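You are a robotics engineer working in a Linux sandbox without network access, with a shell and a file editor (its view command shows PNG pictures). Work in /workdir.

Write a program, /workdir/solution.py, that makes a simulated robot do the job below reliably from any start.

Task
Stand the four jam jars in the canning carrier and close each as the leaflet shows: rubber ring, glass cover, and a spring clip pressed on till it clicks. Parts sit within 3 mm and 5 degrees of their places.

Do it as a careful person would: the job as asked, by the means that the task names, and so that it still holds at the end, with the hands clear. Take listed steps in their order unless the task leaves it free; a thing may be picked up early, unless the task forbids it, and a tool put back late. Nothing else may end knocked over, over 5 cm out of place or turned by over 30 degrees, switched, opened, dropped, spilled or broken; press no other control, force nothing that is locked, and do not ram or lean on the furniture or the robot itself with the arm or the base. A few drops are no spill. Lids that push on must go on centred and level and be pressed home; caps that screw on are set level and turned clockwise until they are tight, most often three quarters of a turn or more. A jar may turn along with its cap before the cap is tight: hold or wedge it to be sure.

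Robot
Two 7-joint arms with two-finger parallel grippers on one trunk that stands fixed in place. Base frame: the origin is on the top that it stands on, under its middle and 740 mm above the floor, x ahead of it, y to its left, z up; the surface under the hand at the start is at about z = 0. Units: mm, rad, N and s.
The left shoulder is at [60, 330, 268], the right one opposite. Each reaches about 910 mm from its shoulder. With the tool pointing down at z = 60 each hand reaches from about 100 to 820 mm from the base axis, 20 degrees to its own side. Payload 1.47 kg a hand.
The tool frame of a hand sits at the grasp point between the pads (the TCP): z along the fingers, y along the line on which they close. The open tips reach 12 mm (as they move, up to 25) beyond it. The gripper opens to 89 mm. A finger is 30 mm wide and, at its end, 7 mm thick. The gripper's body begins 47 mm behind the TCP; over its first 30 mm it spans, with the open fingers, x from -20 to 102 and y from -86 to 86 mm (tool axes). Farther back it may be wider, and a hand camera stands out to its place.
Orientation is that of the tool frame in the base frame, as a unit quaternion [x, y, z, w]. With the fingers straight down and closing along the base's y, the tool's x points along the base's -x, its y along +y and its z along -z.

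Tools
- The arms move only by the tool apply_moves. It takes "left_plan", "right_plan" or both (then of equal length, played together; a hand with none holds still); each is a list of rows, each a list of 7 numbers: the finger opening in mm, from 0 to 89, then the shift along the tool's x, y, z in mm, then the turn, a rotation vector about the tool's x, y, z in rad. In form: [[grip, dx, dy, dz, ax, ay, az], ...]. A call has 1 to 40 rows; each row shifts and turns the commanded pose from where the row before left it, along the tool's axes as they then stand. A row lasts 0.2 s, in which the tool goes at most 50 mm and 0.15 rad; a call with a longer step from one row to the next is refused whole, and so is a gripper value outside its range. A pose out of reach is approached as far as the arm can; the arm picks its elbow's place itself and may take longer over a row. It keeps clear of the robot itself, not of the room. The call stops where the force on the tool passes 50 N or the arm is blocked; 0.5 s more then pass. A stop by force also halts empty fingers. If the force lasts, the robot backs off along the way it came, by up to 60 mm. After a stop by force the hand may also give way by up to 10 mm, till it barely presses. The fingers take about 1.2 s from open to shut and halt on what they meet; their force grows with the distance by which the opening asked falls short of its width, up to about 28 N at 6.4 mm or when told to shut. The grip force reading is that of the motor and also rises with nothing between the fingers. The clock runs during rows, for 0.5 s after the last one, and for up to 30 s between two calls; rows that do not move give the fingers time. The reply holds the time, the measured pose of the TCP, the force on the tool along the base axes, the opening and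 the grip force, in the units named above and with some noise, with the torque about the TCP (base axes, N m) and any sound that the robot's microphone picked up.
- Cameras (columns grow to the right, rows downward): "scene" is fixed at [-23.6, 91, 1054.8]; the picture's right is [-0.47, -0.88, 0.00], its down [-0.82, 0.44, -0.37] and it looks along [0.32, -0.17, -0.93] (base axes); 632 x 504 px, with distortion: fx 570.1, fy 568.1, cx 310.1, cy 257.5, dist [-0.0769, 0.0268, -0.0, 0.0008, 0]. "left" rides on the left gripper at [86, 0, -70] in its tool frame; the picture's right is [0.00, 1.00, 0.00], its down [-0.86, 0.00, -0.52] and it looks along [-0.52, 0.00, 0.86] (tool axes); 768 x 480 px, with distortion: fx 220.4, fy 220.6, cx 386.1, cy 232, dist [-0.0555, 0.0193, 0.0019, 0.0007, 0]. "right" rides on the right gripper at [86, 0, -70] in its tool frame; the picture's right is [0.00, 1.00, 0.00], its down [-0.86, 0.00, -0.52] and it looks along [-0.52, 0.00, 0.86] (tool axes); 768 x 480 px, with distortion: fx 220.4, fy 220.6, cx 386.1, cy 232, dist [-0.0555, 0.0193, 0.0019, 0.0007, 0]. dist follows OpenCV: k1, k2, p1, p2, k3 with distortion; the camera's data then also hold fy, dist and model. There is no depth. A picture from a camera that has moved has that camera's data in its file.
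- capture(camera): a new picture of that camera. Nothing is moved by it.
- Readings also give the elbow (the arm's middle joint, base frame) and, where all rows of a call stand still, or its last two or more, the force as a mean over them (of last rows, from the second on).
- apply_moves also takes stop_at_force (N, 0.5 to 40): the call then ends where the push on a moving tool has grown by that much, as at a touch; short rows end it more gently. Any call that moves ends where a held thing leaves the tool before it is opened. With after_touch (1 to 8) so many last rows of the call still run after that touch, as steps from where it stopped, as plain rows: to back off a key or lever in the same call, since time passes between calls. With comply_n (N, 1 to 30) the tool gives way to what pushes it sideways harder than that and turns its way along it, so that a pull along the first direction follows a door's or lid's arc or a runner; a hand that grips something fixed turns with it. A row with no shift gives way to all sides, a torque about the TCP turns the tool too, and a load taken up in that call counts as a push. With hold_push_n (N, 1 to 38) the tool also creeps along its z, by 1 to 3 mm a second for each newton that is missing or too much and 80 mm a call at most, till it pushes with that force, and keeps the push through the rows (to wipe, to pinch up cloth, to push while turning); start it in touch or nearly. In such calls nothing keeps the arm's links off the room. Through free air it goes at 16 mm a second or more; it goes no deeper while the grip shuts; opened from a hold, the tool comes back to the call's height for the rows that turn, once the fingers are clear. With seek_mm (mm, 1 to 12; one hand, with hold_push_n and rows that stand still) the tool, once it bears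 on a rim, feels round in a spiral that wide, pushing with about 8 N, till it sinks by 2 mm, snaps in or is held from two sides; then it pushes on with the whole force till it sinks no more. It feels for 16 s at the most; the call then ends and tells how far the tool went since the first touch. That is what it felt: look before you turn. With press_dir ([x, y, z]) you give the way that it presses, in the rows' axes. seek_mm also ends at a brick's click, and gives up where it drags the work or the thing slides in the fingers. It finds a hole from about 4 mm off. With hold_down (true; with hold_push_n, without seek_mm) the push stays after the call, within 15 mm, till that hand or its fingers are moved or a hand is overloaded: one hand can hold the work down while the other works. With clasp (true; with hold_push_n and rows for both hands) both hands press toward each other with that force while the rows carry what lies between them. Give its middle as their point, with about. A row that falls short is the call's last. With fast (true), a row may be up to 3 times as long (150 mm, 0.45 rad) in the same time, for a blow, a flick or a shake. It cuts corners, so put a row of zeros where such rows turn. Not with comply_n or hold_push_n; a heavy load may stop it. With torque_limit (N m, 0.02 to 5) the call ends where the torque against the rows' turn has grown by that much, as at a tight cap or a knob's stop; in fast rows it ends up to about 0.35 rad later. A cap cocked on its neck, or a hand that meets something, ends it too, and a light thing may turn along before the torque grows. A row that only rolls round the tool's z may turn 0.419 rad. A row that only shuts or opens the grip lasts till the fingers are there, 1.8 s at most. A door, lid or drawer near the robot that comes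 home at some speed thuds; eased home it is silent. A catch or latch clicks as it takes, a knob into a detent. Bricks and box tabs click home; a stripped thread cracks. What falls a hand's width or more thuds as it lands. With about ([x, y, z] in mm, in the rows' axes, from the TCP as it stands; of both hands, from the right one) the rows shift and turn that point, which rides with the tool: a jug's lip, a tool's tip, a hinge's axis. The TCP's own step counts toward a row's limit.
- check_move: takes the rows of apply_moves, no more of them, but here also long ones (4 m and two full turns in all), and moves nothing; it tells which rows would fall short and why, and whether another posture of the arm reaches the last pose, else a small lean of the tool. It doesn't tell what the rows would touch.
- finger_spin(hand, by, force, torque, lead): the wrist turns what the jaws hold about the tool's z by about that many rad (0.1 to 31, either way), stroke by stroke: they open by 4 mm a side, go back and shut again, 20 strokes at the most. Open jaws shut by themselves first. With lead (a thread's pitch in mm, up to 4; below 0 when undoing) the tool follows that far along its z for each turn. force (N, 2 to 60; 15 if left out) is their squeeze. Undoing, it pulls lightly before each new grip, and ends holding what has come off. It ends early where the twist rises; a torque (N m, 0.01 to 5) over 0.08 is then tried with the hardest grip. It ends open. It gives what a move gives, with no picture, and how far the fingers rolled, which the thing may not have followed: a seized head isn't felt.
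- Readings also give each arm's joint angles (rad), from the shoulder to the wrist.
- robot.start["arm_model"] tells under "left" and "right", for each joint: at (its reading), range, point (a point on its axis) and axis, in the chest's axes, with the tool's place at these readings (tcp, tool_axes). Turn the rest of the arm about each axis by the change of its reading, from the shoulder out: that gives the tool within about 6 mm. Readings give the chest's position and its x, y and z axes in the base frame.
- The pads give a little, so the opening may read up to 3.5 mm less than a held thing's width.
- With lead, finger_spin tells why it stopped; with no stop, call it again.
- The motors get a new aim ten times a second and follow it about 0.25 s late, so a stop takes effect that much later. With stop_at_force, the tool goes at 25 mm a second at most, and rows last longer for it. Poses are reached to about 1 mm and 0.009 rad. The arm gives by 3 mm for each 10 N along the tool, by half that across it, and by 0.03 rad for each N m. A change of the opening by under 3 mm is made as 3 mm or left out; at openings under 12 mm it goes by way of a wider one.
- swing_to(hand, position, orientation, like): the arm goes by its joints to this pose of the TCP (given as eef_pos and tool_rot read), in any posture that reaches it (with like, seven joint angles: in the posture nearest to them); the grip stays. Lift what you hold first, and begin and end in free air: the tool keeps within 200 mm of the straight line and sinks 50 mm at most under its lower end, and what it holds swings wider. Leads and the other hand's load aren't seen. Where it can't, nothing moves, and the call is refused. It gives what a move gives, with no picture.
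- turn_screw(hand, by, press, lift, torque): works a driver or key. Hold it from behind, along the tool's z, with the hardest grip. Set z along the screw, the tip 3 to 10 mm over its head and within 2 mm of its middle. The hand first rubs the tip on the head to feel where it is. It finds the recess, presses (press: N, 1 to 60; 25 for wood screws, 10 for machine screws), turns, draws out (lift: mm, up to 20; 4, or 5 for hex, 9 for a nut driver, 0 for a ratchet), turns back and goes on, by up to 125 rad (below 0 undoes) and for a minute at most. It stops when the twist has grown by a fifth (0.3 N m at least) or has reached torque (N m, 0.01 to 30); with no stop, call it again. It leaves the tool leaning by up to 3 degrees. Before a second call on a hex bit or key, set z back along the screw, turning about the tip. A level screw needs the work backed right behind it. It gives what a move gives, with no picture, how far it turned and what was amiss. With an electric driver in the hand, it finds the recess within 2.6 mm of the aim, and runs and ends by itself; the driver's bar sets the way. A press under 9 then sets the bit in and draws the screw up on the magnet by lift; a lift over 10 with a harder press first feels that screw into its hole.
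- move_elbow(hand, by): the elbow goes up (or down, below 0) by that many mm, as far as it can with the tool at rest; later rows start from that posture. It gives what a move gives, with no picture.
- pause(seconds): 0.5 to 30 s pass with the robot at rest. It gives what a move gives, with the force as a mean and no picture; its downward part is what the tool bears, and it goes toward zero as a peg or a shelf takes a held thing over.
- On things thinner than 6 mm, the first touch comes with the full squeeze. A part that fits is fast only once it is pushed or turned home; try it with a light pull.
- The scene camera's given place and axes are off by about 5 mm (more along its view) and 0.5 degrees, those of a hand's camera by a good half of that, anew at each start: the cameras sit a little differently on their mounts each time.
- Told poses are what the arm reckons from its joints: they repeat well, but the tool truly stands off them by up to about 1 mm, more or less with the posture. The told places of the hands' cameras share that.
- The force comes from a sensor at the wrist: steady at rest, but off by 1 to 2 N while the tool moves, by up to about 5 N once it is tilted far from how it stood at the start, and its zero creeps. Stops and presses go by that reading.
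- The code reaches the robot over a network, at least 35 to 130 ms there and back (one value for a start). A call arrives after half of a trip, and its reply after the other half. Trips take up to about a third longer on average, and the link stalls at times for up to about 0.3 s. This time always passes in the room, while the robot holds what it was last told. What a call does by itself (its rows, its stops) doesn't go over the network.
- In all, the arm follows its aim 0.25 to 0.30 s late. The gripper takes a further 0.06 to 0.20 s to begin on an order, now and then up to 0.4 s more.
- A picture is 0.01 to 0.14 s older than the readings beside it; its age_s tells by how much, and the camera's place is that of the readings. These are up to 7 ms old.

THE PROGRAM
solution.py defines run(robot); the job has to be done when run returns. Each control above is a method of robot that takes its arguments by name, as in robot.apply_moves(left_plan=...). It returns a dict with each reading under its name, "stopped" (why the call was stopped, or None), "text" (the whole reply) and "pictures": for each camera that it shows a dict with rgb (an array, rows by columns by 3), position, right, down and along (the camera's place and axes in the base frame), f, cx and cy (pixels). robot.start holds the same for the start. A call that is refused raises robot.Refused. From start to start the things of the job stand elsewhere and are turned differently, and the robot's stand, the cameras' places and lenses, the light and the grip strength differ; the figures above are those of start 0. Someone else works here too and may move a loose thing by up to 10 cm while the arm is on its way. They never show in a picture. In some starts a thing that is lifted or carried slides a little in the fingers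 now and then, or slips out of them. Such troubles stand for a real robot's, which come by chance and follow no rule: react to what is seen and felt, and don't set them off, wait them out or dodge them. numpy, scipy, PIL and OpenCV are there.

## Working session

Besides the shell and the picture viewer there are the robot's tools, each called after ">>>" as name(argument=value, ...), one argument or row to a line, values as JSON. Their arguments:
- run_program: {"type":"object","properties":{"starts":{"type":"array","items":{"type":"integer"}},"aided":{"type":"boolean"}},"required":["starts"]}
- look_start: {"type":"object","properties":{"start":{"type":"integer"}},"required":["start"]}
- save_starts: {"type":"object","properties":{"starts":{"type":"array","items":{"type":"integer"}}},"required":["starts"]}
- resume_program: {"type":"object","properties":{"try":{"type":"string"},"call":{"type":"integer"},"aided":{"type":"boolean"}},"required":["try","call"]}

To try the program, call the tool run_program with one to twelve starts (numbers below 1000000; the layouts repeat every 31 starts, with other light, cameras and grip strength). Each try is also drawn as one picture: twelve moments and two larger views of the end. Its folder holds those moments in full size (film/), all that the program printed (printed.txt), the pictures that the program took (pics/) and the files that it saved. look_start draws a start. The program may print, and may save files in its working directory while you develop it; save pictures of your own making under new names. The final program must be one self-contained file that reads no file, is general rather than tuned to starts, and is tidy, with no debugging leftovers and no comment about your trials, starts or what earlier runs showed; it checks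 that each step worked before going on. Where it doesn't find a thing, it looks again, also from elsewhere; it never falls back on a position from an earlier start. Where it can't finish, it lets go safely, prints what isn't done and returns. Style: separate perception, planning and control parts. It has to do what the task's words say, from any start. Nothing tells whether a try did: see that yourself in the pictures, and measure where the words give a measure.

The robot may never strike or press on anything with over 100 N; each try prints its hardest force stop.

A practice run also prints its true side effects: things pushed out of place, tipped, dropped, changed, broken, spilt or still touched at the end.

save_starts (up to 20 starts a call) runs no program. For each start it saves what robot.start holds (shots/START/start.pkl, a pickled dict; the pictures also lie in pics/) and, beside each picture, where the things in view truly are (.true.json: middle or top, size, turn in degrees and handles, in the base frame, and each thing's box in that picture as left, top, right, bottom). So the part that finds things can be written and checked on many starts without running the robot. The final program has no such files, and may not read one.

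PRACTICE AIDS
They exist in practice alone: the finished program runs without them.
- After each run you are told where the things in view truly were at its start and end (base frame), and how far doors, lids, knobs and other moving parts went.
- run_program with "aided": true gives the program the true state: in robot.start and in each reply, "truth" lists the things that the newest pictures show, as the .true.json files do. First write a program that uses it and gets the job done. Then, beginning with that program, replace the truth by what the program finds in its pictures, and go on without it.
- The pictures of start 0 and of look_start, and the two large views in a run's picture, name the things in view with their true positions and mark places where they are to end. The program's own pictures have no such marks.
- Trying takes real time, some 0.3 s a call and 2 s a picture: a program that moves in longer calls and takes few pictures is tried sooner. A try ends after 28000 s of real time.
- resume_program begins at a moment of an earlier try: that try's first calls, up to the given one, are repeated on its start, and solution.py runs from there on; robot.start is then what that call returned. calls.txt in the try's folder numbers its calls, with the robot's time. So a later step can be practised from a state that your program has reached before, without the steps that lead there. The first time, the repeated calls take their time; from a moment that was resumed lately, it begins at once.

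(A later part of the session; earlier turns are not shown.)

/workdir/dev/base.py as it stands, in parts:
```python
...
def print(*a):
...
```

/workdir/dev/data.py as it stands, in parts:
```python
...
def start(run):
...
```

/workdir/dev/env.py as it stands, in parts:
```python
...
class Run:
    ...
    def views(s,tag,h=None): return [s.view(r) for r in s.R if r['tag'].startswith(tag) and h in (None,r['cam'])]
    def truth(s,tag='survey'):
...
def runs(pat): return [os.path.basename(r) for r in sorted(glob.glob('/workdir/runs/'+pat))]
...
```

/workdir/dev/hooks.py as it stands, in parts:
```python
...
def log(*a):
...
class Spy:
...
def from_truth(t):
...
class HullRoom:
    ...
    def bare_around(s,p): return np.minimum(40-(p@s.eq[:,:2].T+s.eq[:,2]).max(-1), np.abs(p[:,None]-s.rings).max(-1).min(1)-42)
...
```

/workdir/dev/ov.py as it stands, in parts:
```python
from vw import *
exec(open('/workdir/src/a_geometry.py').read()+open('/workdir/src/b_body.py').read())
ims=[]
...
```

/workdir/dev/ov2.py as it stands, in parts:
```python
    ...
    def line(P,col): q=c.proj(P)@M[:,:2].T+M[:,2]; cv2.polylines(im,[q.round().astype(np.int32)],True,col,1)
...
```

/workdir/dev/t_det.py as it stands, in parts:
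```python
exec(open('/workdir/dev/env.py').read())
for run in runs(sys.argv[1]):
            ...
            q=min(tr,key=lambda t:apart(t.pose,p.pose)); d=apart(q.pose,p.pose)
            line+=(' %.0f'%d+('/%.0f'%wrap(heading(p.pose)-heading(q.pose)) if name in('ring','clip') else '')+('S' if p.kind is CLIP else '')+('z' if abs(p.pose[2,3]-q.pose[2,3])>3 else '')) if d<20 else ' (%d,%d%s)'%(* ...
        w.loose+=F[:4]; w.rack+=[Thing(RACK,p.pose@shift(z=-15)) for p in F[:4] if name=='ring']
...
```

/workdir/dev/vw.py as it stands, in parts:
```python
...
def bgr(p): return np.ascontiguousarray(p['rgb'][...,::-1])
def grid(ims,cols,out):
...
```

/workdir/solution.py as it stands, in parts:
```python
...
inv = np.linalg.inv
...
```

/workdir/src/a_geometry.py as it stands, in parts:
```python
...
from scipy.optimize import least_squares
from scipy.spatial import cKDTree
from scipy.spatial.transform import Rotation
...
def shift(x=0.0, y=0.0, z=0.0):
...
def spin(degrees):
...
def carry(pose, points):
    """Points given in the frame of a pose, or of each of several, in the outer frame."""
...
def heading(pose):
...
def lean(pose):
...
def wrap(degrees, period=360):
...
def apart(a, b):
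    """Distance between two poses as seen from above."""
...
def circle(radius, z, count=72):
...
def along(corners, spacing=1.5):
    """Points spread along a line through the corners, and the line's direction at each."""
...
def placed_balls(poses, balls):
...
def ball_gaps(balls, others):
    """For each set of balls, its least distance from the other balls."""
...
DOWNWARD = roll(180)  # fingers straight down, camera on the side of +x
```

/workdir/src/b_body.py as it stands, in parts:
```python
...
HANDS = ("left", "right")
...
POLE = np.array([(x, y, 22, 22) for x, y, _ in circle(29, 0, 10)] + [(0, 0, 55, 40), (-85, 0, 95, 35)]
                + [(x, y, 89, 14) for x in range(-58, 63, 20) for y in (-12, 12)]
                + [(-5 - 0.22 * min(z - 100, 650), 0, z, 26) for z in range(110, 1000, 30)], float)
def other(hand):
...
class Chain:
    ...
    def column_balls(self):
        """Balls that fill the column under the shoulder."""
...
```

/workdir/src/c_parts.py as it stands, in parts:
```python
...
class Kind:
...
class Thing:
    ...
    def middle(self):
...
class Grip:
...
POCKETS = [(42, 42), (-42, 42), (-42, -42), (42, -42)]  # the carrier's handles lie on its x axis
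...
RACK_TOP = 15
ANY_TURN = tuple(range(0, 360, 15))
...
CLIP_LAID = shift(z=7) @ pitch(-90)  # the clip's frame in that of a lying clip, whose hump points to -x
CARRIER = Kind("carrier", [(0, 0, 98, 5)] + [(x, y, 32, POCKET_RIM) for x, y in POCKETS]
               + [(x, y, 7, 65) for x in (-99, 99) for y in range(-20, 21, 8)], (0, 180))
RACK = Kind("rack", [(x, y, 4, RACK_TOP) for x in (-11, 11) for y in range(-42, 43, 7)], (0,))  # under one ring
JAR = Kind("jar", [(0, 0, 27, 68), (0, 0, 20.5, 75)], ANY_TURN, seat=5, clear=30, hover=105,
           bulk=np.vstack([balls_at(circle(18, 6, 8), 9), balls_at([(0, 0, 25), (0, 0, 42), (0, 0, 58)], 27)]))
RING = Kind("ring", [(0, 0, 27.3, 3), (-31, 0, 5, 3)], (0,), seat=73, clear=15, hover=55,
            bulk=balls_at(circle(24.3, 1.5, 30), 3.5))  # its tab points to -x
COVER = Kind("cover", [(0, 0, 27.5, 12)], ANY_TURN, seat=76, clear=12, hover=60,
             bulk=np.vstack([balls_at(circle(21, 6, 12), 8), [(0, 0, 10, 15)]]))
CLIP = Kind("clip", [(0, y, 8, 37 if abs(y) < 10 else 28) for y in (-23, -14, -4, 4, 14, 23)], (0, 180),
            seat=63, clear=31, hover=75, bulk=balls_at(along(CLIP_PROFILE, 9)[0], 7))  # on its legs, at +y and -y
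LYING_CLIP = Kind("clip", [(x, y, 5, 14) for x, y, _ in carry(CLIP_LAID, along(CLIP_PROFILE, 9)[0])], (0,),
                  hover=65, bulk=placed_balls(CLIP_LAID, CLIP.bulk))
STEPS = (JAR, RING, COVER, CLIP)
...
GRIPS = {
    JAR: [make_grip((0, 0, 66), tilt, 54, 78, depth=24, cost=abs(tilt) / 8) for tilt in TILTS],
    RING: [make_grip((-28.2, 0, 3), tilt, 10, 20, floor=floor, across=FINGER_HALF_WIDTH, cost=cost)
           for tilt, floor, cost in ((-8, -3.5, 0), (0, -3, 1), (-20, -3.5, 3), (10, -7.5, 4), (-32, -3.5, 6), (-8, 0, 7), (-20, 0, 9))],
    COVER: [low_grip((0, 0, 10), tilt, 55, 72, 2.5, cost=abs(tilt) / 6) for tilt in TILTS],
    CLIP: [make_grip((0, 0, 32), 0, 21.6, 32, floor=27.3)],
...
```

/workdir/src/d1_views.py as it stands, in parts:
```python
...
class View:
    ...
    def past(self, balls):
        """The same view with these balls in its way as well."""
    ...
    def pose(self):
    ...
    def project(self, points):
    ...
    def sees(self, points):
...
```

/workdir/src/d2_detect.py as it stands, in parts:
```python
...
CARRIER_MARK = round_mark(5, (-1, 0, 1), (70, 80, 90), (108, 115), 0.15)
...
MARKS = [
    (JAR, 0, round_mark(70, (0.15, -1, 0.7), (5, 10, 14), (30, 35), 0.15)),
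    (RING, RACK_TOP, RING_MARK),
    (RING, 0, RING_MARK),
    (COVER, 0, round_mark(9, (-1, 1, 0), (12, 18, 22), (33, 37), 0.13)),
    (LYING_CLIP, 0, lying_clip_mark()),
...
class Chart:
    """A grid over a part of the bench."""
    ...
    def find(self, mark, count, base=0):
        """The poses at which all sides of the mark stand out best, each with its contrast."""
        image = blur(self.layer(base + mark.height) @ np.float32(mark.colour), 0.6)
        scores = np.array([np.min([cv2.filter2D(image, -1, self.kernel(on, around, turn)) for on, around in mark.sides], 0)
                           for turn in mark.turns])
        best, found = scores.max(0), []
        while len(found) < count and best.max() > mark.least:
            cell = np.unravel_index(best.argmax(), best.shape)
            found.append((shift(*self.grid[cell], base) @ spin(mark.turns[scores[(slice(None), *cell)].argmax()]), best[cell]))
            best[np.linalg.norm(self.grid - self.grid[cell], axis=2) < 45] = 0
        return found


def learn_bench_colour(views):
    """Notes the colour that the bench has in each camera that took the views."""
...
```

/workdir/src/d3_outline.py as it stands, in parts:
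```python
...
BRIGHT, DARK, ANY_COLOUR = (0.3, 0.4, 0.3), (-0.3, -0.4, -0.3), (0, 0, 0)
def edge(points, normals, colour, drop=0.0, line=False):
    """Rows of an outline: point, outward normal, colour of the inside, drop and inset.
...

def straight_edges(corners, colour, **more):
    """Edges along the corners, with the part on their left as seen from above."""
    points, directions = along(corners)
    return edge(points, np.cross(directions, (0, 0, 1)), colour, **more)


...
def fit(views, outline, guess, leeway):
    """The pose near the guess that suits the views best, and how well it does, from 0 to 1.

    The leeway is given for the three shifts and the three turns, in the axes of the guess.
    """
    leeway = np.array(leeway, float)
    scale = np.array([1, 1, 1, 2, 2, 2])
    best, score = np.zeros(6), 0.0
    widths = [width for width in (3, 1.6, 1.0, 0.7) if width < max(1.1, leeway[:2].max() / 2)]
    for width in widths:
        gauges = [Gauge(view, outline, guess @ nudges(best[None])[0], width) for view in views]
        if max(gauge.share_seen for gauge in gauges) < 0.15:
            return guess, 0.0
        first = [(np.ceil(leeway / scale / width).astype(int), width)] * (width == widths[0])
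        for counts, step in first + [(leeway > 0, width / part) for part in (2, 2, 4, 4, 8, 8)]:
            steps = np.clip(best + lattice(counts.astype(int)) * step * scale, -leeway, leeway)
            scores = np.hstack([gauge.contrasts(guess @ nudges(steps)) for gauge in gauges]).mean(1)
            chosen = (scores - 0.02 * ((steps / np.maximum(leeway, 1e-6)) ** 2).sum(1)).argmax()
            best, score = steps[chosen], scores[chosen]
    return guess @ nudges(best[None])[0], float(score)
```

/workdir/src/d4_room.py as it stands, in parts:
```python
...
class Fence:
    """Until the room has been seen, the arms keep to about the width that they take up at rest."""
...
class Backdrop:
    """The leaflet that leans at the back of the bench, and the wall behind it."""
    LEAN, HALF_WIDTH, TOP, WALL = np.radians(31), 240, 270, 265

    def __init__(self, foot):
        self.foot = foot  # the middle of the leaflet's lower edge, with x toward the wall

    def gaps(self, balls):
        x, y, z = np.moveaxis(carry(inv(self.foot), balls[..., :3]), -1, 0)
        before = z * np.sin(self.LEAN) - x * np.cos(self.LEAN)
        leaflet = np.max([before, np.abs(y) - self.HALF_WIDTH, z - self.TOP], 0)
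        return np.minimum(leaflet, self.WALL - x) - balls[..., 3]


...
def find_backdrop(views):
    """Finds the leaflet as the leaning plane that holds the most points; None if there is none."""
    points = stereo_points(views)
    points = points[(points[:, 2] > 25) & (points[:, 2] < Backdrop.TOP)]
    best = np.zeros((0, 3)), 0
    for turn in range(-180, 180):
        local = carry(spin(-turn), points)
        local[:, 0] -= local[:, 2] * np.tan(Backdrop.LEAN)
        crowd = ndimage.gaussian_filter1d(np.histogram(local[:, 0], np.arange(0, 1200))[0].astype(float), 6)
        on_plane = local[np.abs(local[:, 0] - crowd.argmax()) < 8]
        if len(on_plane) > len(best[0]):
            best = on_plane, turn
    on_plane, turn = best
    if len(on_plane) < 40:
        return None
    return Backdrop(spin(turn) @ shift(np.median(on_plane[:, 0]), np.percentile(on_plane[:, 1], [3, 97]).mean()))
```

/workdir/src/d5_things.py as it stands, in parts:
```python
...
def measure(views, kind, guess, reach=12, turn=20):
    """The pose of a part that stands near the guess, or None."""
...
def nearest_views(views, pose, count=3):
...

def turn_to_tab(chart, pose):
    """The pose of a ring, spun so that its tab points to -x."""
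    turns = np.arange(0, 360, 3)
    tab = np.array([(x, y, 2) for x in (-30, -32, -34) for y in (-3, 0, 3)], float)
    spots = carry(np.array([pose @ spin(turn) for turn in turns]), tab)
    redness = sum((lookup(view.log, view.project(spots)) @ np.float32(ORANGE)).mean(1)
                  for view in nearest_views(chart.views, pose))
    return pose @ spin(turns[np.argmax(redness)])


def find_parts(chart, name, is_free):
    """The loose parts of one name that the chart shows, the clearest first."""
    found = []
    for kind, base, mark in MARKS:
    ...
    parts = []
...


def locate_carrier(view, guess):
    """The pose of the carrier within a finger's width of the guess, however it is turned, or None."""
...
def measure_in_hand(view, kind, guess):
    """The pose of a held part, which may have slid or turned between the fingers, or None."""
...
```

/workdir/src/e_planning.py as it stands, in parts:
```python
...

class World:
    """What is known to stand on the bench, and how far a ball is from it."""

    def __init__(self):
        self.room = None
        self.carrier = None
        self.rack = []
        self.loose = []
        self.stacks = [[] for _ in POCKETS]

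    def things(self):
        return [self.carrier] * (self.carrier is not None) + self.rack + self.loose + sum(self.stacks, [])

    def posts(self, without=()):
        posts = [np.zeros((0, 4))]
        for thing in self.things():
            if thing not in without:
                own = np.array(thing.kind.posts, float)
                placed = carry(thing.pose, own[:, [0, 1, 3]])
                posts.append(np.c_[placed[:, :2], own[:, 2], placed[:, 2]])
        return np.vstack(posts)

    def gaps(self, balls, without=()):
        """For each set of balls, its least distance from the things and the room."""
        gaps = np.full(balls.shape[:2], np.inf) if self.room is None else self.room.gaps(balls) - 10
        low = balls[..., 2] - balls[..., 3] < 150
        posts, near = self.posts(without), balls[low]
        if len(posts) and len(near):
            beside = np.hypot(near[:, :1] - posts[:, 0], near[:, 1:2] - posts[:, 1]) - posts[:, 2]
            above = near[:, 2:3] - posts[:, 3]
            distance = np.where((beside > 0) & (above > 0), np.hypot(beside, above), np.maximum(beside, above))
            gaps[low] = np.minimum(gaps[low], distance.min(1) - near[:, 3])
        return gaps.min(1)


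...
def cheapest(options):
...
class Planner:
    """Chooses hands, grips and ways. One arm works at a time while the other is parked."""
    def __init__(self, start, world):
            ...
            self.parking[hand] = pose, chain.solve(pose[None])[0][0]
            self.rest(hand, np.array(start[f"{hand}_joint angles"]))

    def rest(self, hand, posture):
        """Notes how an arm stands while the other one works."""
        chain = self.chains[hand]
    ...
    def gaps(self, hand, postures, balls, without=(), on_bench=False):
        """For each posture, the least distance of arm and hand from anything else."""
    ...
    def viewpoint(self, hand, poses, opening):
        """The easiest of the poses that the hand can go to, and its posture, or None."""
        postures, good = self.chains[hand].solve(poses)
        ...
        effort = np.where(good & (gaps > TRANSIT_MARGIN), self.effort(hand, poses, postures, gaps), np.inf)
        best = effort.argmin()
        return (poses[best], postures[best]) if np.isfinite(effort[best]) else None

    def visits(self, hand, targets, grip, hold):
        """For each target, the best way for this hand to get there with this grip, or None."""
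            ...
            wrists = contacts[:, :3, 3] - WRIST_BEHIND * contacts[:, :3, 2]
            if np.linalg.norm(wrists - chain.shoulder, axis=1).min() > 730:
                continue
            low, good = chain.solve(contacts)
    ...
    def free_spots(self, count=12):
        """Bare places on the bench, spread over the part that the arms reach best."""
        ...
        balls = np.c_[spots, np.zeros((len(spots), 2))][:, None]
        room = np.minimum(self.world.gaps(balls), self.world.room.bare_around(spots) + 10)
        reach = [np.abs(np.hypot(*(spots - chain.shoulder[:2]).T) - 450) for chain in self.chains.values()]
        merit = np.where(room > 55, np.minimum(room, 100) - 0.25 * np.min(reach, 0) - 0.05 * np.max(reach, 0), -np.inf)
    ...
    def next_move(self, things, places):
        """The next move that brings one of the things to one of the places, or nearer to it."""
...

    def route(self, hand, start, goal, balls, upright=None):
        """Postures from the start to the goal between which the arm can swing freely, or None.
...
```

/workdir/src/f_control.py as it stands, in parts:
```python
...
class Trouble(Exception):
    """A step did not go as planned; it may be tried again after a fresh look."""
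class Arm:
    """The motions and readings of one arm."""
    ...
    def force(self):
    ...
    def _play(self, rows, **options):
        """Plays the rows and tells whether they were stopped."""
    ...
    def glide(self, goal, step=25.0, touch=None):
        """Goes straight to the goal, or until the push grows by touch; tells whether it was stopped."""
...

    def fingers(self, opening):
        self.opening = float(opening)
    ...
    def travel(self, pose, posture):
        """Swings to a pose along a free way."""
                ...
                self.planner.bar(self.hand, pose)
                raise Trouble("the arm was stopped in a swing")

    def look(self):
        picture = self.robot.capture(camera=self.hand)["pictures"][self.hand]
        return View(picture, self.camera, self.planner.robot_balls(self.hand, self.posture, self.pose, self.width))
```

```bash
cd /workdir && cat > /tmp/a.py <<'E'
exec(open('/workdir/dev/env.py').read())
for run in runs('01[12]_*'):
    r=Run(run); V=r.views('survey')[:12]; T=r.truth(); learn_bench_colour(V); t=time.time()
    B=find_backdrop(V); line=run[9:]
    ch=Chart(V,(-100,-900),(900,900)); w=r.w; w.room=B; w.carrier=[t for t in T if t.kind is CARRIER][0]
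    body=np.vstack([POLE]+[c.column_balls() for c in r.p.chains.values()])
    def free(p):
        b=np.array([[[*p.middle,5,10]]]); return min(w.gaps(b)[0],ball_gaps(b,body)[0])>0 and p.middle[0]>-70 and abs(p.middle[1])<860
    for name in ('jar','ring','cover','clip'):
        F=find_parts(ch,name,free); tr=[t for t in T if t.kind.name==name]; line+='\n   '+name
        for p in F[:6]:
            p.pose,s=fit(nearest_views(V,p.pose),OUTLINES[p.kind],p.pose,(12,12,0,0,0,24*(p.kind.turns!=ANY_TURN)))
            q=min(tr,key=lambda t:apart(t.pose,p.pose)); d=apart(q.pose,p.pose)
            line+=(' %.0f'%d+('/%.0f'%wrap(heading(p.pose)-heading(q.pose)) if name in('clip') else '')+('S' if p.kind is CLIP else '')+('z' if abs(p.pose[2,3]-q.pose[2,3])>3 else '')) if d<20 else ' (%d,%d%s)'%(*p.middle,'S' if p.kind is CLIP else '')
            line+=':%d'%(100*s)
        w.loose+=F[:4]; w.rack+=[Thing(RACK,p.pose@shift(z=-15)) for p in F[:4] if name=='ring']
    print(line.replace('\n  ',' |'))
    if run.endswith('t6'): print([(p[:2,3],round(float(s),2)) for p,s in ch.find(replace(MARKS[3][2],least=0.03),6)],[t.pose[:2,3] for t in T if t.kind is COVER])
E
python3 /tmp/a.py
```

```text
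0 | jar 3:37 1:43 1:42 1:49 | ring 1:25 1:22 1:26 1:24 | cover 1:23 1:20 0:21 1:24 | clip 1/0:9 (382,-506):14 1/0:17 1/0:13 (274,645):2 (211,631):1
1 | jar 1:29 2:31 2:31 1:36 (765,-282):16 | ring 4:24 3:28 3:28 4:28 | cover 0:20 2:16 2:14 1:14 | clip 0/0:9 2/-0:13 (638,-282):3 1/1:8 (816,-449S):14 (817,-415S):13
12 | jar 1:36 1:44 0:39 0:29 (91,-825):1 | ring 1:29 1:27 2:24 1:23 | cover 2:23 1:19 0:18 3:13 | clip 1/0:15 3/0:6 1/0:11 1/0:16 (61,-838):2 (166,605):1
16 | jar 2:32 2:33 2:32 3:23 | ring 1:16 2:16 1:14 2:15 | cover 1:20 2:17 4:14 2:20 (765,-14):8 | clip 3/0:11 4/2:5 2/-0:13 (754,-191):6 (775,-10S):9 (-14,315S):16Traceback (most recent call last):
  File "/tmp/a.py", line 12, in <module>
    p.pose,s=fit(nearest_views(V,p.pose),OUTLINES[p.kind],p.pose,(12,12,0,0,0,24*(p.kind.turns!=ANY_TURN)))
             ~~~^^^^^^^^^^^^^^^^^^^^^^^^^^^^^^^^^^^^^^^^^^^^^^^^^^^^^^^^^^^^^^^^^^^^^^^^^^^^^^^^^^^^^^^^^^^
  File "<string>", line 714, in fit
ValueError: max() iterable argument is empty
```

```bash
cd /workdir && sed -i 's/and abs(p.middle\[1\])<860/and abs(p.middle[1])<860 and nearest_views(V,p.pose)/; s/01\[12\]_\*/012_start[2-9]*/' /tmp/a.py && python3 /tmp/a.py
```

```text
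22 | jar 1:35 0:31 1:38 2:37 | ring 1:24 1:22 1:22 1:22 | cover 1:23 1:21 1:21 0:18 | clip (405,-740):2 1/0:13 2/1:5 1/-1:7 (252,833):0 (346,860):0
23 | jar 1:30 1:31 2:29 1:34 | ring 2:24 2:27 1:30 2:26 | cover 0:22 1:22 3:18 4:13 | clip 1/-0:13 0/-0:8 1/-1:4 (524,289):10 (489,-492S):15 (690,826):1
30 | jar 1:38 3:31 2:28 2:43 | ring 3:23 2:25 3:23 2:24 | cover 0:23 1:19 2:22 1:21 | clip 1/0:14 2/0:12 1/1:13 (387,-411):10 (51,-700S):16 (94,-697S):11
4 | jar 2:33 1:31 1:43 3:29 | ring 1:28 2:24 1:26 2:26 | cover 1:21 2:18 1:18 2:18 (439,-717):4 (670,-719):3 | clip (508,-236):11 2/-1:10 1/0:9 1/-1:12 (125,-693S):15 (577,596S):10
6 | jar 2:32 1:25 1:24 0:38 | ring 2:22 1:21 1:24 1:22 | cover 0:18 1:19 1:13 | clip 2/0:13 1/-0:17 1/-1:5 (526,-311):16 (315,-462S):14
[(array([615. , -47.5]), 0.38), (array([305. ,  77.5]), 0.33), (array([207.5, 207.5]), 0.32), (array([105. ,  32.5]), 0.31), (array([-30. , 357.5]), 0.1), (array([ -32.5, -355. ]), 0.09)] [array([617., -47.]), array([207., 207.]), array([305.,  77.]), array([105.,  31.])]
8 | jar 1:34 1:34 1:37 2:34 | ring 2:29 3:30 2:28 2:30 | cover 0:23 1:21 1:21 2:17 | clip (540,-60):14 2/-0:10 2/-0:11 1/1:11 (403,-597S):11 (737,-653S):16
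9 | jar 1:33 1:33 1:39 1:39 | ring 3:22 3:26 3:24 3:25 | cover 1:22 1:19 1:21 3:15 | clip (480,-290):14 3/2:2 0/-3:7 1/-0:11 (352,827):0 (236,826S):24
```

```bash
cd /workdir && python3 - <<'E'
s=open('src/d3_outline.py').read()
s=s.replace("    scale = np.array([1, 1, 1, 2, 2, 2])\n","    scale = np.repeat([1, np.degrees(1 / np.hypot(*outline[:, :2].T).mean())], 3)\n")
s=s.replace("if max(gauge.share_seen for gauge in gauges) < 0.15:","gauges = [gauge for gauge in gauges if gauge.share_seen > 0.15]\n        if not gauges:")
s=s.replace('''def straight_edges(corners, colour, **more):
    """Edges along the corners, with the part on their left as seen from above."""
    points, directions = along(corners)
    return edge(points, np.cross(directions, (0, 0, 1)), colour, **more)''','''def straight_edges(corners, colour, spacing=1.5, up=(0, 0, 1), **more):
    """Edges along the corners, with the part on their left as seen from above."""
    points, directions = along(corners, spacing)
    return edge(points, np.cross(directions, up), colour, **more)''')
open('src/d3_outline.py','w').write(s)
s=open('src/d4_room.py').read()
s=s.replace("np.radians(31), 240, 270, 265","np.radians(31), 210, 260, 265")
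a=s.index('    return Backdrop(spin(turn)')
s=s[:a]+'''    foot = spin(turn) @ shift(np.median(on_plane[:, 0]), np.percentile(on_plane[:, 1], [3, 97]).mean())
    upward, half = np.array([np.sin(Backdrop.LEAN), 0, np.cos(Backdrop.LEAN)]), np.array([0, Backdrop.HALF_WIDTH, 0])
    border = straight_edges([half + 200 * upward, half, -half, 200 * upward - half], ANY_COLOUR, 10,
                            np.cross(upward, (0, 1, 0)))
    foot, score = fit(views, border, foot, (18, 42, 0, 0, 0, 3))
    note("leaflet", None, views, border, foot, score)
    return Backdrop(foot)
'''
open('src/d4_room.py','w').write(s)
E
cat > /tmp/a.py <<'E'
exec(open('/workdir/dev/env.py').read())
ims=[]
def note(w,k,views,border,foot,score):
    t=time.time(); print(run,foot[:2,3],round(heading(foot),1),round(score,2),end=' | ')
    v=max(views,key=lambda v:v.sees(carry(foot,border[:,:3])).sum()/np.linalg.norm(v.pose[:3,3]-foot[:3,3])**0.3); im=v.bgr.copy()
    for p in v.project(carry(foot,border[:,:3])): cv2.circle(im,(int(p[0]*16),int(p[1]*16)),16,(0,255,0),-1,cv2.LINE_AA,4)
    c=v.project(carry(foot,border[:,:3])).mean(0); ims.append(cv2.getRectSubPix(im,(350,280),tuple(map(float,c))))
for run in runs('01[12]_*'):
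    r=Run(run); V=r.views('survey')[:12]; t=time.time(); B=find_backdrop(V); n=len(ims)
    for h in HANDS: r.cam[h].correction=np.eye(4)
    B=find_backdrop(V); del ims[n:]; print(round(time.time()-t))
grid(ims,4,'a.png')
E
python3 /tmp/a.py
```

```text
011_start0 [595.64  45.37] -4.0 0.36 | 011_start0 [593.52  45.14] -3.9 0.28 | 3
012_start1 [620.66  44.71] 3.2 0.31 | 012_start1 [622.23  45.71] 3.5 0.32 | 3
012_start12 [ 586.71 -212.6 ] 0.3 0.36 | 012_start12 [ 588.36 -213.66] 0.3 0.29 | 3
012_start16 [477.32 233.48] 90.0 0.28 | 012_start16 [475.79 231.13] 90.0 0.23 | 3
012_start22 [ 617.16 -289.19] 1.4 0.35 | 012_start22 [ 615.4  -290.24] 1.1 0.25 | 3
012_start23 [625.23 234.05] 1.6 0.34 | 012_start23 [625.83 237.36] 1.7 0.31 | 3
012_start30 [524.56  10.14] -2.1 0.31 | 012_start30 [524.91   9.71] -2.1 0.32 | 4
012_start4 [622.57 -53.96] 2.0 0.4 | 012_start4 [620.38 -54.06] 2.4 0.28 | 4
012_start6 [ 612.68 -316.46] -2.6 0.33 | 012_start6 [ 606.07 -298.42] -6.4 0.14 | 3
012_start8 [613.38  18.23] -1.3 0.35 | 012_start8 [611.13  15.95] -1.2 0.29 | 4
012_start9 [ 547.5 -354. ] 0.7 0.3 | 012_start9 [ 546.96 -355.06] 0.5 0.28 | 3
```

View /workdir/view/a.png

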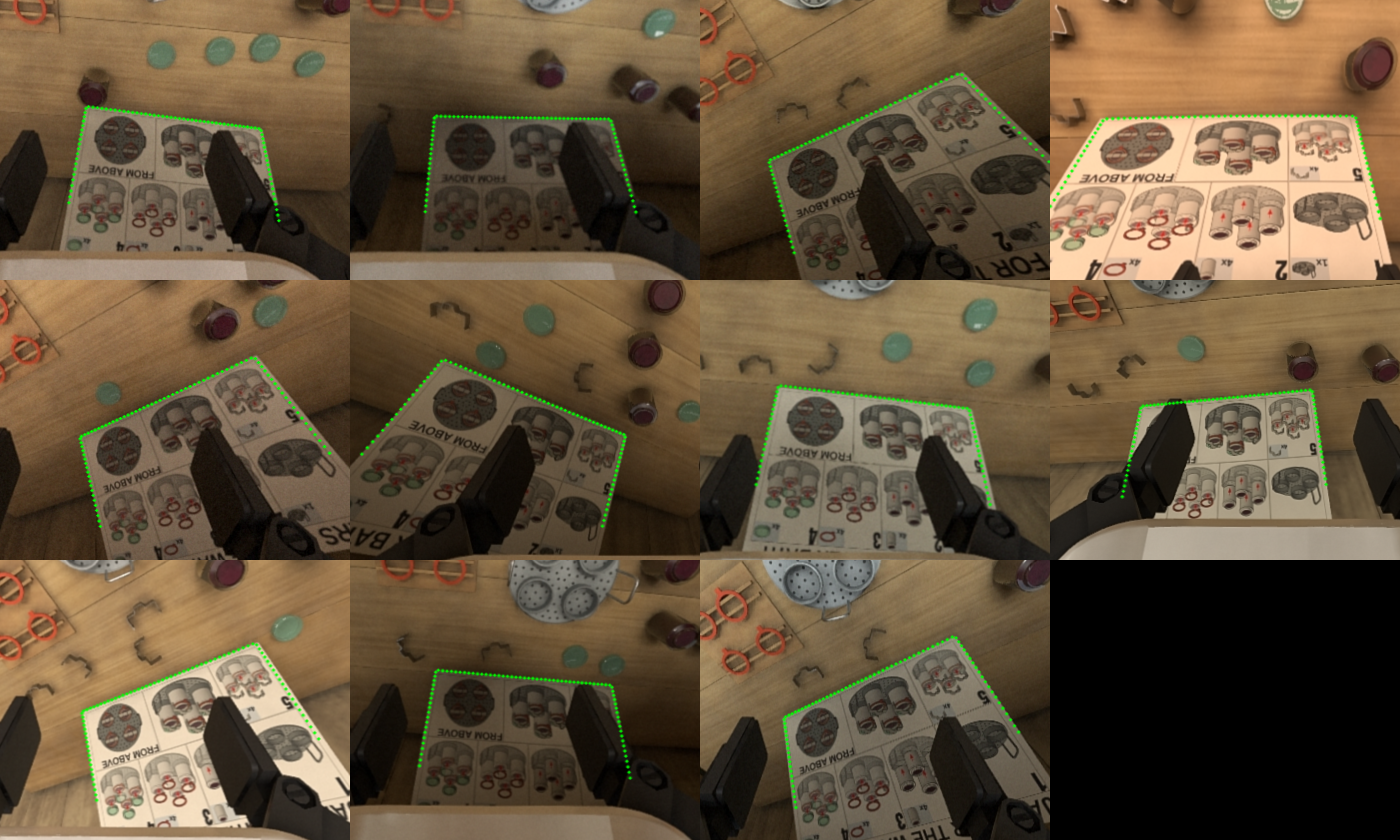

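```bash
cd /workdir && sed -i 's/(18, 42, 0, 0, 0, 3)/(24, 60, 0, 0, 0, 4)/' src/d4_room.py && cat > /tmp/a.py <<'E'
exec(open('/workdir/dev/env.py').read())
def note(w,k,views,border,foot,score):
    f,s=fit(views,border,foot,(4,4,0,0,7,1)); print(run,foot[:2,3],f[:2,3],round(score,2),round(s,2),Rotation.from_matrix((inv(foot)@f)[:3,:3]).as_rotvec(degrees=True))
for run in runs('01[12]_*'):
    r=Run(run); V=r.views('survey')[:12]; t=time.time(); B=find_backdrop(V)
E
python3 /tmp/a.py
```

```text
011_start0 [595.55  45.34] [595.41  44.55] 0.36 0.38 [-0.   -3.27  0.  ]
012_start1 [620.7  44.7] [620.73  45.24] 0.31 0.31 [ 0.   -2.01  0.02]
012_start12 [ 586.8 -212.6] [ 586.59 -210.39] 0.36 0.39 [-0.   -2.56  0.14]
012_start16 [477.65 233.64] [477.84 233.44] 0.28 0.3 [-0.   -1.72 -0.39]
012_start22 [ 617.16 -289.19] [ 617.01 -286.59] 0.35 0.37 [-0.   -2.6   0.21]
012_start23 [625.23 234.05] [625.13 234.8 ] 0.34 0.34 [ 0.   -2.18  0.14]
012_start30 [524.56  10.14] [524.57   9.81] 0.31 0.31 [-0.   -3.54  0.03]
012_start4 [622.57 -53.96] [622.54 -53.02] 0.4 0.42 [ 0.   -3.53  0.  ]
012_start6 [ 612.71 -316.52] [ 612.73 -313.65] 0.33 0.35 [ 0.   -2.33  0.14]
012_start8 [613.47  18.23] [613.42  17.58] 0.35 0.38 [ 0.   -3.86 -0.01]
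012_start9 [ 547.64 -353.87] [ 547.62 -353.77] 0.3 0.32 [-0.   -1.97 -0.29]
```

```bash
cd /workdir && sed -i 's/np.radians(31), 210, 260, 265/np.radians(28.5), 210, 265, 262/' src/d4_room.py && python3 - <<'E'
s=open('src/c_parts.py').read()
s=s.replace('''RACK = Kind("rack", [(x, y, 4, RACK_TOP) for x in (-11, 11) for y in range(-42, 43, 7)], (0,))  # under one ring''',
'''RACK = Kind("rack", [(x, y, 4, RACK_TOP) for x in (-11, 11) for y in range(-42, 43, 7)]
            + [(x, y, 16, 5) for x in (-30, 0, 30) for y in (-30, 0, 30)], (0,))  # as much as lies under one ring''')
open('src/c_parts.py','w').write(s)

s=open('src/a_geometry.py').read()
s=s.replace("from scipy.spatial import cKDTree","from scipy.spatial import ConvexHull, cKDTree")
open('src/a_geometry.py','w').write(s)

s=open('src/e_planning.py').read()
a=s.index('class World:'); b=s.index('    def things(self):')
s=s[:a]+'''class World:
    """What is known to stand on the bench, and how far a ball is from it."""

    def __init__(self):
        self.room = None
        self.carrier = None
        self.rack = []
        self.loose = []
        self.stacks = [[] for _ in POCKETS]
        self.on_bench = []  # spots that are known to lie on the bench
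        self.tab_turn = 90

    def missing(self, kind):
        """How many places in the carrier still lack a part of this kind."""
        return sum(len(stack) <= STEPS.index(kind) for stack in self.stacks)

    def seat(self, stack, kind):
        """The place of a part: clips run from handle to handle, and all tabs point to one side of that."""
        pocket = self.carrier.pose @ shift(*POCKETS[[own is stack for own in self.stacks].index(True)])
        spot = (stack[-1].pose if stack else pocket)[:2, 3]
        return Thing(kind, shift(*spot, kind.seat) @ spin(heading(pocket) + self.tab_turn), stack=stack)

    def open_seats(self, kind):
        seats = [self.seat(stack, kind) for stack in self.stacks if len(stack) == STEPS.index(kind)]
        # A ring whose tab points at the next jar goes on before that jar's own ring is in the fingers' way.
        inward = [seat for seat in seats if apart(seat.pose @ shift(-42), self.carrier.pose) < 60]
        return inward if kind is RING and inward else seats

    def move_carrier(self, pose):
        for part in sum(self.stacks, []):
            part.pose = pose @ inv(self.carrier.pose) @ part.pose
        self.carrier.pose = pose

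'''+s[b:]
s=s.replace("self.room.gaps(balls) - 10","self.room.gaps(balls) - 5")
s=s.replace('''        best = effort.argmin()
        return (poses[best], postures[best])''','''        best = (effort + np.arange(len(poses))).argmin()
        return (poses[best], postures[best])''').replace('"""The easiest of the poses that the hand can go to, and its posture, or None."""','"""One of the poses that the hand can go to, the earlier the better, and its posture; or None."""')
s=s.replace('''            if np.linalg.norm(wrists - chain.shoulder, axis=1).min() > 730:
                continue''','''            if np.linalg.norm(wrists - chain.shoulder, axis=1).min() > 730 or target.pose[2, 3] + grip.floor < -0.5:
                continue''')
s=s.replace('''        room = np.minimum(self.world.gaps(balls), self.world.room.bare_around(spots) + 10)
''','''        sides = ConvexHull(self.world.on_bench).equations
        room = np.minimum(self.world.gaps(balls), 70 - (spots @ sides[:, :2].T + sides[:, 2]).max(1))
''')
s=s.replace('''    def route(self''','''    def choose_tab_turn(self):
        """Either side of the carrier will do for the tabs; takes the one that the hands reach best."""
        def effort(turn):
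            self.world.tab_turn = turn
            seats = [self.world.seat(stack, RING) for stack in self.world.stacks]
            moves = [cheapest(self.moves(rings, [seat])) for seat in seats]
            visits = [cheapest(self.visits(hand, [seat], grip, grip.hold)[0] for hand in HANDS for grip in GRIPS[RING])
                      for seat in seats]
            return sum(move.cost if move else 25 + visit.cost if visit else 200 for move, visit in zip(moves, visits))

        rings = [thing for thing in self.world.loose if thing.kind is RING]
        self.world.tab_turn = min((90, 270), key=effort)

    def route(self''')
s=s.replace('''            self.rest(hand, np.array(start[f"{hand}_joint angles"]))
''','''            self.rest(hand, np.array(start[f"{hand}_joint angles"]))
            world.on_bench.append(chain.shoulder[:2])
        world.room = Fence(np.vstack(list(self.resting.values())))
''')
s=s.replace('''    def visits(self''','''    def vantages(self, hand, spot, height, turn):
        """Poses for a look at a spot from near by; the turn counts from the way that the arm points."""
        shoulder = self.chains[hand].shoulder[:2]
        distance, bearing = np.linalg.norm(spot - shoulder), np.degrees(np.arctan2(*(spot - shoulder)[::-1]))
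        return np.array([shift(*shoulder, height) @ spin(bearing) @ shift(out) @ spin(turn + more) @ shift(-45) @ DOWNWARD
                         for more in (0, -0.3 * turn) for out in
                         np.clip(distance, 330, 640) - np.sign(distance - 400) * np.array([0, 50, 100, 150])])

    def is_free(self, part):
        """Whether a loose part could really stand where one seems to be."""
        ball = np.array([[[*part.middle, part.pose[2, 3] + 8, 1]]])
        body = np.vstack([POLE] + [chain.column_balls() for chain in self.chains.values()])
        reach = min(np.linalg.norm(part.middle - chain.shoulder[:2]) for chain in self.chains.values())
        return reach < 860 and self.world.gaps(ball)[0] > 3 and ball_gaps(ball, body)[0] > 20

    def visits(self''')
open('src/e_planning.py','w').write(s)

s=open('src/f_control.py').read()
s=s.replace('''    def fingers(self, opening):''','''    def descend(self, goal):
        """Feels its way down to a goal that should be in free air."""
        for _ in range(3):
            before = self.force
            if not self.glide(goal, step=5, touch=4):
                return self.reach(goal)
            if np.linalg.norm(self.force - before) > 2:
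                break
        raise Trouble("the hand met something on its way down")

    def settle(self, goal, touch):
        """Goes down until it touches; gives how far over the goal that was."""
        for _ in range(3):
            before = self.force[2]
            if not self.glide(shift(z=-4) @ goal, step=2, touch=touch) or self.force[2] - before > 0.4 * touch:
                break
        return self.pose[2, 3] - goal[2, 3]

    def press(self):
        """Pushes on, bit by bit, until a click is heard; then eases off and tells whether there was one."""
        rest, pushed, clicked = self.force[2], 0.0, False
        while not clicked and pushed < 36 and self.force[2] - rest < 44:
            pushed += 1.5
            self._play([[self.opening, 0, 0, 1.5, 0, 0, 0]])
            clicked = any(sound in str(self.reading.get("heard")) for sound in ("snap", "click"))
        while pushed > 0 and self.force[2] - rest > 2:
            back = max(1.5, (self.force[2] - rest) / 2.5)
            pushed -= back
            self._play([[self.opening, 0, 0, -back, 0, 0, 0]])
        return clicked

    def rise(self, height):
        self.glide(shift(z=height) @ self.pose, step=15)

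    def fingers(self, opening):''')
s=s.replace('''    def look(self):
''','''    def look_from(self, poses):
        """The view from one of the poses, or None if the hand can get to none of them."""
        viewpoint = self.planner.viewpoint(self.hand, poses, self.width)
        if viewpoint is None:
            return None
        try:
            self.travel(*viewpoint)
        except Trouble:
            return None
        return self.look()

    def look(self):
''')
s=s.replace('''                raise Trouble("the arm was stopped in a swing")
''','''                raise Trouble("the arm was stopped in a swing")
        self.fingers(self.opening)  # a moment for the arm to come to rest
''')
open('src/f_control.py','w').write(s)
E
cat > src/g_job.py <<'E'


# ======================================================================================
# The job
# ======================================================================================

# Where the left hand goes to look over the bench (x, y, z, turn); the right hand mirrors it.
OVERVIEW = [(380, 90, 330, 175), (380, 290, 330, -150), (380, 290, 330, -90),
            (340, 300, 330, -35), (410, 190, 330, 15), (360, 60, 330, 30)]
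CLOSER_LOOKS = [(220, 120, 220, -20), (330, 30, 220, -60), (520, 60, 220, 140), (600, 200, 220, -170),
                (520, 330, 220, -120), (430, 560, 220, -100), (260, 620, 220, -50), (260, 620, 220, 20)]
BENCH = (-110, -920), (920, 920)
PATIENCE = 14


class Moved(Trouble):
    """A thing was found a little way from where it was thought to be."""


class Job:
    def __init__(self, robot):
        self.world = World()
        self.planner = Planner(robot.start, self.world)
        self.arms = {hand: Arm(robot, hand, self.planner) for hand in HANDS}
        self.phantoms = []

    def arm(self, hand):
        """Gets the other arm out of the way, so that this one can work."""
        if self.planner.working != hand:
            self.park(other(hand))
            self.planner.working = hand
        return self.arms[hand]

    def park(self, hand):
        self.arms[hand].travel(*self.planner.parking[hand])
        self.planner.rest(hand, self.arms[hand].posture)

    # ---- getting to know the bench

    def survey(self, stations):
        views = []
        for hand in sorted(HANDS, key=lambda hand: hand != self.planner.working):
            arm, side = self.arm(hand), 1 if hand == "left" else -1
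            arm.fingers(88)
            for x, y, z, turn in stations:
                poses = [shift(x + more, side * y, z) @ spin(side * turn) @ DOWNWARD for more in (0, 50, -50)]
                views.append(arm.look_from(np.array(poses)))
        return [view for view in views if view]

    def find_carrier(self, views):
        found = Chart(views, *BENCH).find(CARRIER_MARK, 1)
        return found[0][0] if found else None

    def calibrate(self, hand):
        arm, views = self.arm(hand), []
        for height, turns in ((160, (100, 0, -100)), (130, (-50, 50, 150))):
            spot = self.world.carrier.pose[:2, 3]
            views += filter(None, (arm.look_from(self.planner.vantages(hand, spot, height, turn)) for turn in turns))
            pose = calibrate(views, self.world.carrier.pose) if len(views) > 2 else None
            if pose is not None:
                self.world.carrier.pose = pose
                return
        raise Trouble(f"the {hand} camera could not make out the carrier")

    def get_bearings(self):
        views = self.survey(OVERVIEW)
        learn_bench_colour(views)
        self.world.room = find_backdrop(views) or self.world.room
        pose = self.find_carrier(views)
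        if pose is None:
            views += self.survey(CLOSER_LOOKS)
            pose = self.find_carrier(views)
        if pose is None:
            raise Trouble("the carrier was not found")
        self.world.carrier = Thing(CARRIER, pose)
        for hand in (self.planner.working, other(self.planner.working)):
            self.calibrate(hand)
        self.world.room = find_backdrop(views) or self.world.room
        self.take_stock(views)

    def take_stock(self, views):
        """Finds all loose parts anew, with a closer search if any is missing."""
        if not self.find_loose_parts(views):
            self.find_loose_parts(views + self.survey(CLOSER_LOOKS))

    def find_loose_parts(self, views):
        """Tells whether all parts are accounted for."""
        world, chart = self.world, Chart(views, *BENCH)
        world.loose = [part for part in world.loose if part.stack is not None]

        def is_plausible(part):
            return self.planner.is_free(part) and all(np.linalg.norm(part.middle - spot) > 15 for spot in self.phantoms)

        for kind in STEPS:
            wanted = world.missing(kind) - sum(part.kind.name == kind.name for part in world.loose)
            world.loose += find_parts(chart, kind.name, is_plausible, wanted)
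            if kind is RING and not world.rack:
                world.rack = [Thing(RACK, ring.pose @ shift(z=-RACK_TOP)) for ring in world.loose if ring.pose[2, 3] > 0]
        world.on_bench += [thing.middle for thing in world.things()]
        note("stock", self)
        return len(world.loose) == sum(map(world.missing, STEPS))

    # ---- one move

    def sight(self, arm, part, expected):
        """Measures a part that the hand is going for."""
        pose = measure([arm.look()], part.kind, expected)
        if pose is None:
            raise Trouble(f"a {part.kind.name} is not where it was seen")
        part.pose = pose
        if apart(pose, expected) > 5:
            raise Moved()
        return pose

    def pick(self, arm, visit, grip):
        part, pose = visit.target, visit.pose
        arm.fingers(grip.opening)
        arm.travel(visit.hover, visit.posture)
        for height in (part.kind.top - grip.floor + 6, 0):
            pose = self.sight(arm, part, pose)
            arm.descend(shift(z=height) @ pose @ grip.hold)
        pose = self.sight(arm, part, pose)
        arm.fingers(max(0, grip.width - 12))
        if abs(arm.width - grip.width) > 3.5:
            arm.fingers(grip.opening)
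            raise Trouble(f"the fingers missed a {part.kind.name}")
        hold = inv(pose) @ arm.pose
        arm.kind, arm.hold = part.kind, hold @ shift(y=inv(hold)[1, 3] - inv(grip.hold)[1, 3])
        self.world.loose.remove(part)
        arm.rise(part.kind.hover)
        self.check_hold(arm, grip)

    def check_hold(self, arm, grip):
        """Makes sure that the part is still held, and notes how; gives the view past it."""
        if arm.width < grip.width - 5:
            name, arm.kind, arm.hold = arm.kind.name, None, None
            raise Trouble(f"a {name} slipped out of the fingers")
        view = arm.look()
        pose = measure_in_hand(view, arm.kind, arm.pose @ inv(arm.hold))
        if pose is not None:
            arm.hold = inv(pose) @ arm.pose
        return view.past(placed_balls(arm.pose @ inv(arm.hold), arm.kind.bulk))

    def sight_seat(self, views, place):
        """Measures what the part is to go on, and gives the part's place as seen from here."""
        support = place.stack[-1] if place.stack else self.world.carrier
        pose = measure(views, support.kind, support.pose, reach=6, turn=2)
        if pose is None:
            raise Trouble(f"the {support.kind.name} is not where it was seen")
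        support.pose = pose
        return self.world.seat(place.stack, place.kind).pose

    def put(self, arm, visit, grip):
        place, kind, pose, views = visit.target, visit.target.kind, visit.pose, []
        turn = inv(place.pose) @ pose
        raised = np.eye(4) if arm.kind is kind else inv(CLIP_LAID)
        arm.travel(visit.hover, visit.posture)
        for _ in range(2):
            views.append(self.check_hold(arm, grip))
            if place.stack is not None:
                pose = self.sight_seat(views, place) @ turn
            arm.descend(shift(z=8 if place.stack is None else kind.clear) @ pose @ raised @ arm.hold)
        goal = pose @ raised @ arm.hold
        if place.stack is not None and kind is CLIP:
            arm.settle(goal, 3)
            if not arm.press():
                raise Trouble("a clip did not click")
        elif arm.settle(goal, 2 if kind is not JAR else 3.5) > (3 if kind is not RING else 6):
            raise Trouble(f"a {kind.name} did not go down into its place")
        arm.fingers(grip.opening)
        arm.kind = arm.hold = None
        part = Thing(kind, pose)
        (self.world.loose if place.stack is None else place.stack).append(part)
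        arm.rise(kind.hover)
        if place.stack is not None:
            self.inspect(arm, part, place.stack)

    def inspect(self, arm, part, stack):
        """Looks whether a part sits as it should."""
        pose = measure([arm.look()], part.kind, part.pose, reach=6, turn=10)
        if pose is None:
            stack.remove(part)
            raise Trouble(f"a {part.kind.name} is not in its place")
        note("placed", part.kind, part.pose, pose)
        part.pose = pose

    def recover(self):
        """Gets the hand clear and empty after a trouble."""
        arm = self.arms[self.planner.working]
        arm.rise(max(0, min(60, 190 - arm.pose[2, 3])))
        if arm.kind:
            grip = Grip(arm.hold, arm.width, min(arm.width + 14, 88), 0)
            spots = [Thing(arm.kind, shift(*spot) @ spin(turn)) for spot in self.planner.free_spots(6) for turn in range(0, 360, 60)]
            visit = cheapest(self.planner.visits(arm.hand, spots, grip, arm.hold))
            self.put(arm, visit, grip)

    def fill(self, kind):
        """Puts a part of this kind in each of the four places."""
        while self.world.missing(kind):
            parts = [part for part in self.world.loose if part.kind.name == kind.name]
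            try:
                move = self.planner.next_move(parts, self.world.open_seats(kind))
                note("move", self, move)
                if move is None:
                    raise Trouble(f"no {kind.name} can be brought to its place")
                arm = self.arm(move.hand)
                self.pick(arm, move.pick, move.grip)
                self.put(arm, move.place, move.grip)
            except Moved:
                self.recover()
            except Trouble as trouble:
                note("trouble", self, trouble)
                self.troubles += 1
                if self.troubles > PATIENCE:
                    raise
                self.recover()
                self.take_stock(self.survey(OVERVIEW))

    def run(self):
        self.troubles = 0
        self.get_bearings()
        for kind in STEPS:
            if kind is RING:
                self.planner.choose_tab_turn()
            self.fill(kind)
        self.park(self.planner.working)


def run(robot):
    job = Job(robot)
    try:
        job.run()
    except Trouble as trouble:
        print(f"Not done: {trouble}")
E
python3 - <<'E'
s=open('/workdir/src/d5_things.py').read()
a=s.index('def find_parts'); b=s.index('def locate_carrier')
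s=s[:a]+'''def find_parts(chart, name, is_plausible, count):
    """So many loose parts of one name as the chart shows most clearly."""
    found = [(score / mark.least, Thing(kind, pose)) for kind, base, mark in MARKS if kind.name == name and count > 0
             for pose, score in chart.find(mark, 20, base)]
    parts = []
    for _, part in sorted(found, key=lambda item: -item[0]):
        views = nearest_views(chart.views, part.pose)
        if len(parts) < count and views and is_plausible(part) \\
                and all(np.linalg.norm(part.middle - kept.middle) > 42 for kept in parts):
            guess = turn_to_tab(views, part.pose) if part.kind is RING else part.pose
            part.pose, _ = fit(views, OUTLINES[part.kind], guess, (12, 12, 0, 0, 0, 20 * (part.kind.turns != ANY_TURN)))
            parts.append(part)
    return parts


'''+s[b:]
s=s.replace("def turn_to_tab(chart, pose):","def turn_to_tab(views, pose):").replace('''.mean(1)
                  for view in nearest_views(chart.views, pose))''',".mean(1) for view in views)")
open('/workdir/src/d5_things.py','w').write(s)
s=open('/workdir/src/d2_detect.py').read()
s=s.replace("        best, found = scores.max(0), []\n","        best, found = np.pad(scores.max(0)[12:-12, 12:-12], 12), []\n")
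open('/workdir/src/d2_detect.py','w').write(s)
E
cat > dev/live.py <<'E'
_run=run; SPY=None; _NOTES=[]
def _near(kind,pose):
    T=[(t,from_truth(t)) for t in SPY.truth or []]; T=[(t,q) for t,q in T if q and q.kind.name==kind.name]
    if not T: return None
    return min(T,key=lambda a:np.linalg.norm(np.array(a[0]['centre'])-pose[:3,3]))
def _centre(kind,pose): return carry(pose,[{JAR:(0,0,37.5),RING:(-4,0,1.5),COVER:(0,0,6),LYING_CLIP:(-18.5,0,7),CLIP:(0,0,18.5),CARRIER:(0,0,32.5)}[kind]])[0]
def note(what,*a):
    if what in('measure','hand','slid'):
        kind,views,guess,pose,score=a; d=inv(guess)@pose; n=_near(kind,pose)
        e='' if n is None else 'err %s'%np.round(_centre(kind,pose)-n[0]['centre'],1)+(' yaw %.0f'%wrap(heading(pose)-heading(n[1].pose),180) if kind.turns!=ANY_TURN else '')
        log('   ',what,kind.name,'s',score,'d',d[:3,3].round(1),Rotation.from_matrix(d[:3,:3]).as_rotvec(degrees=True).round(1),e)
        _NOTES.append(dict(what=what,kind=[k for k in ('JAR','RING','COVER','CLIP','LYING_CLIP','CARRIER') if globals()[k] is kind][0],rec=len(_REC)-1,guess=guess,pose=pose,score=score,nv=len(views),corr=views[-1].camera.correction)); pickle.dump(_NOTES,open('notes.pkl','wb'))
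    elif what=='leaflet': log('leaflet',a[3][:2,3],heading(a[3]),a[4])
    elif what=='stock':
        log('STOCK',[(t.kind.name+'S'*(t.kind is CLIP),*t.middle.round().astype(int).tolist(),int(t.pose[2,3]),round(heading(t.pose))) for t in a[0].world.loose],'carrier',a[0].world.carrier.pose[:2,3],heading(a[0].world.carrier.pose))
        pickle.dump({h:x.camera.correction for h,x in a[0].arms.items()},open('cal.pkl','wb')); SPY.tag='work'
    elif what=='move':
        m=a[1]
        if m: log('MOVE',m.hand,m.pick.target.kind.name,m.pick.pose[:3,3].round(),'->','seat' if m.place.target.stack is not None else 'spot',m.place.pose[:3,3].round(),'tilt',round(180-lean(m.grip.hold)),'w',m.grip.width,'cost',m.cost)
    elif what=='trouble': log('TROUBLE',a[1])
    elif what=='placed': log('PLACED',a[0].name,(inv(a[1])@a[2])[:2,3],wrap(heading(a[2])-heading(a[1])))
def run(robot):
    global SPY
    SPY=Spy(robot); SPY.tag='survey'; pickle.dump({k:v for k,v in robot.start.items() if k!='pictures'},open('start.pkl','wb'))
    try: _run(SPY)
    except Exception: log(traceback.format_exc()); print(traceback.format_exc()[-600:])
    log('END cpu',time.process_time())
E
./build.sh dev/hooks.py dev/live.py
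```

```text
(no output)
```

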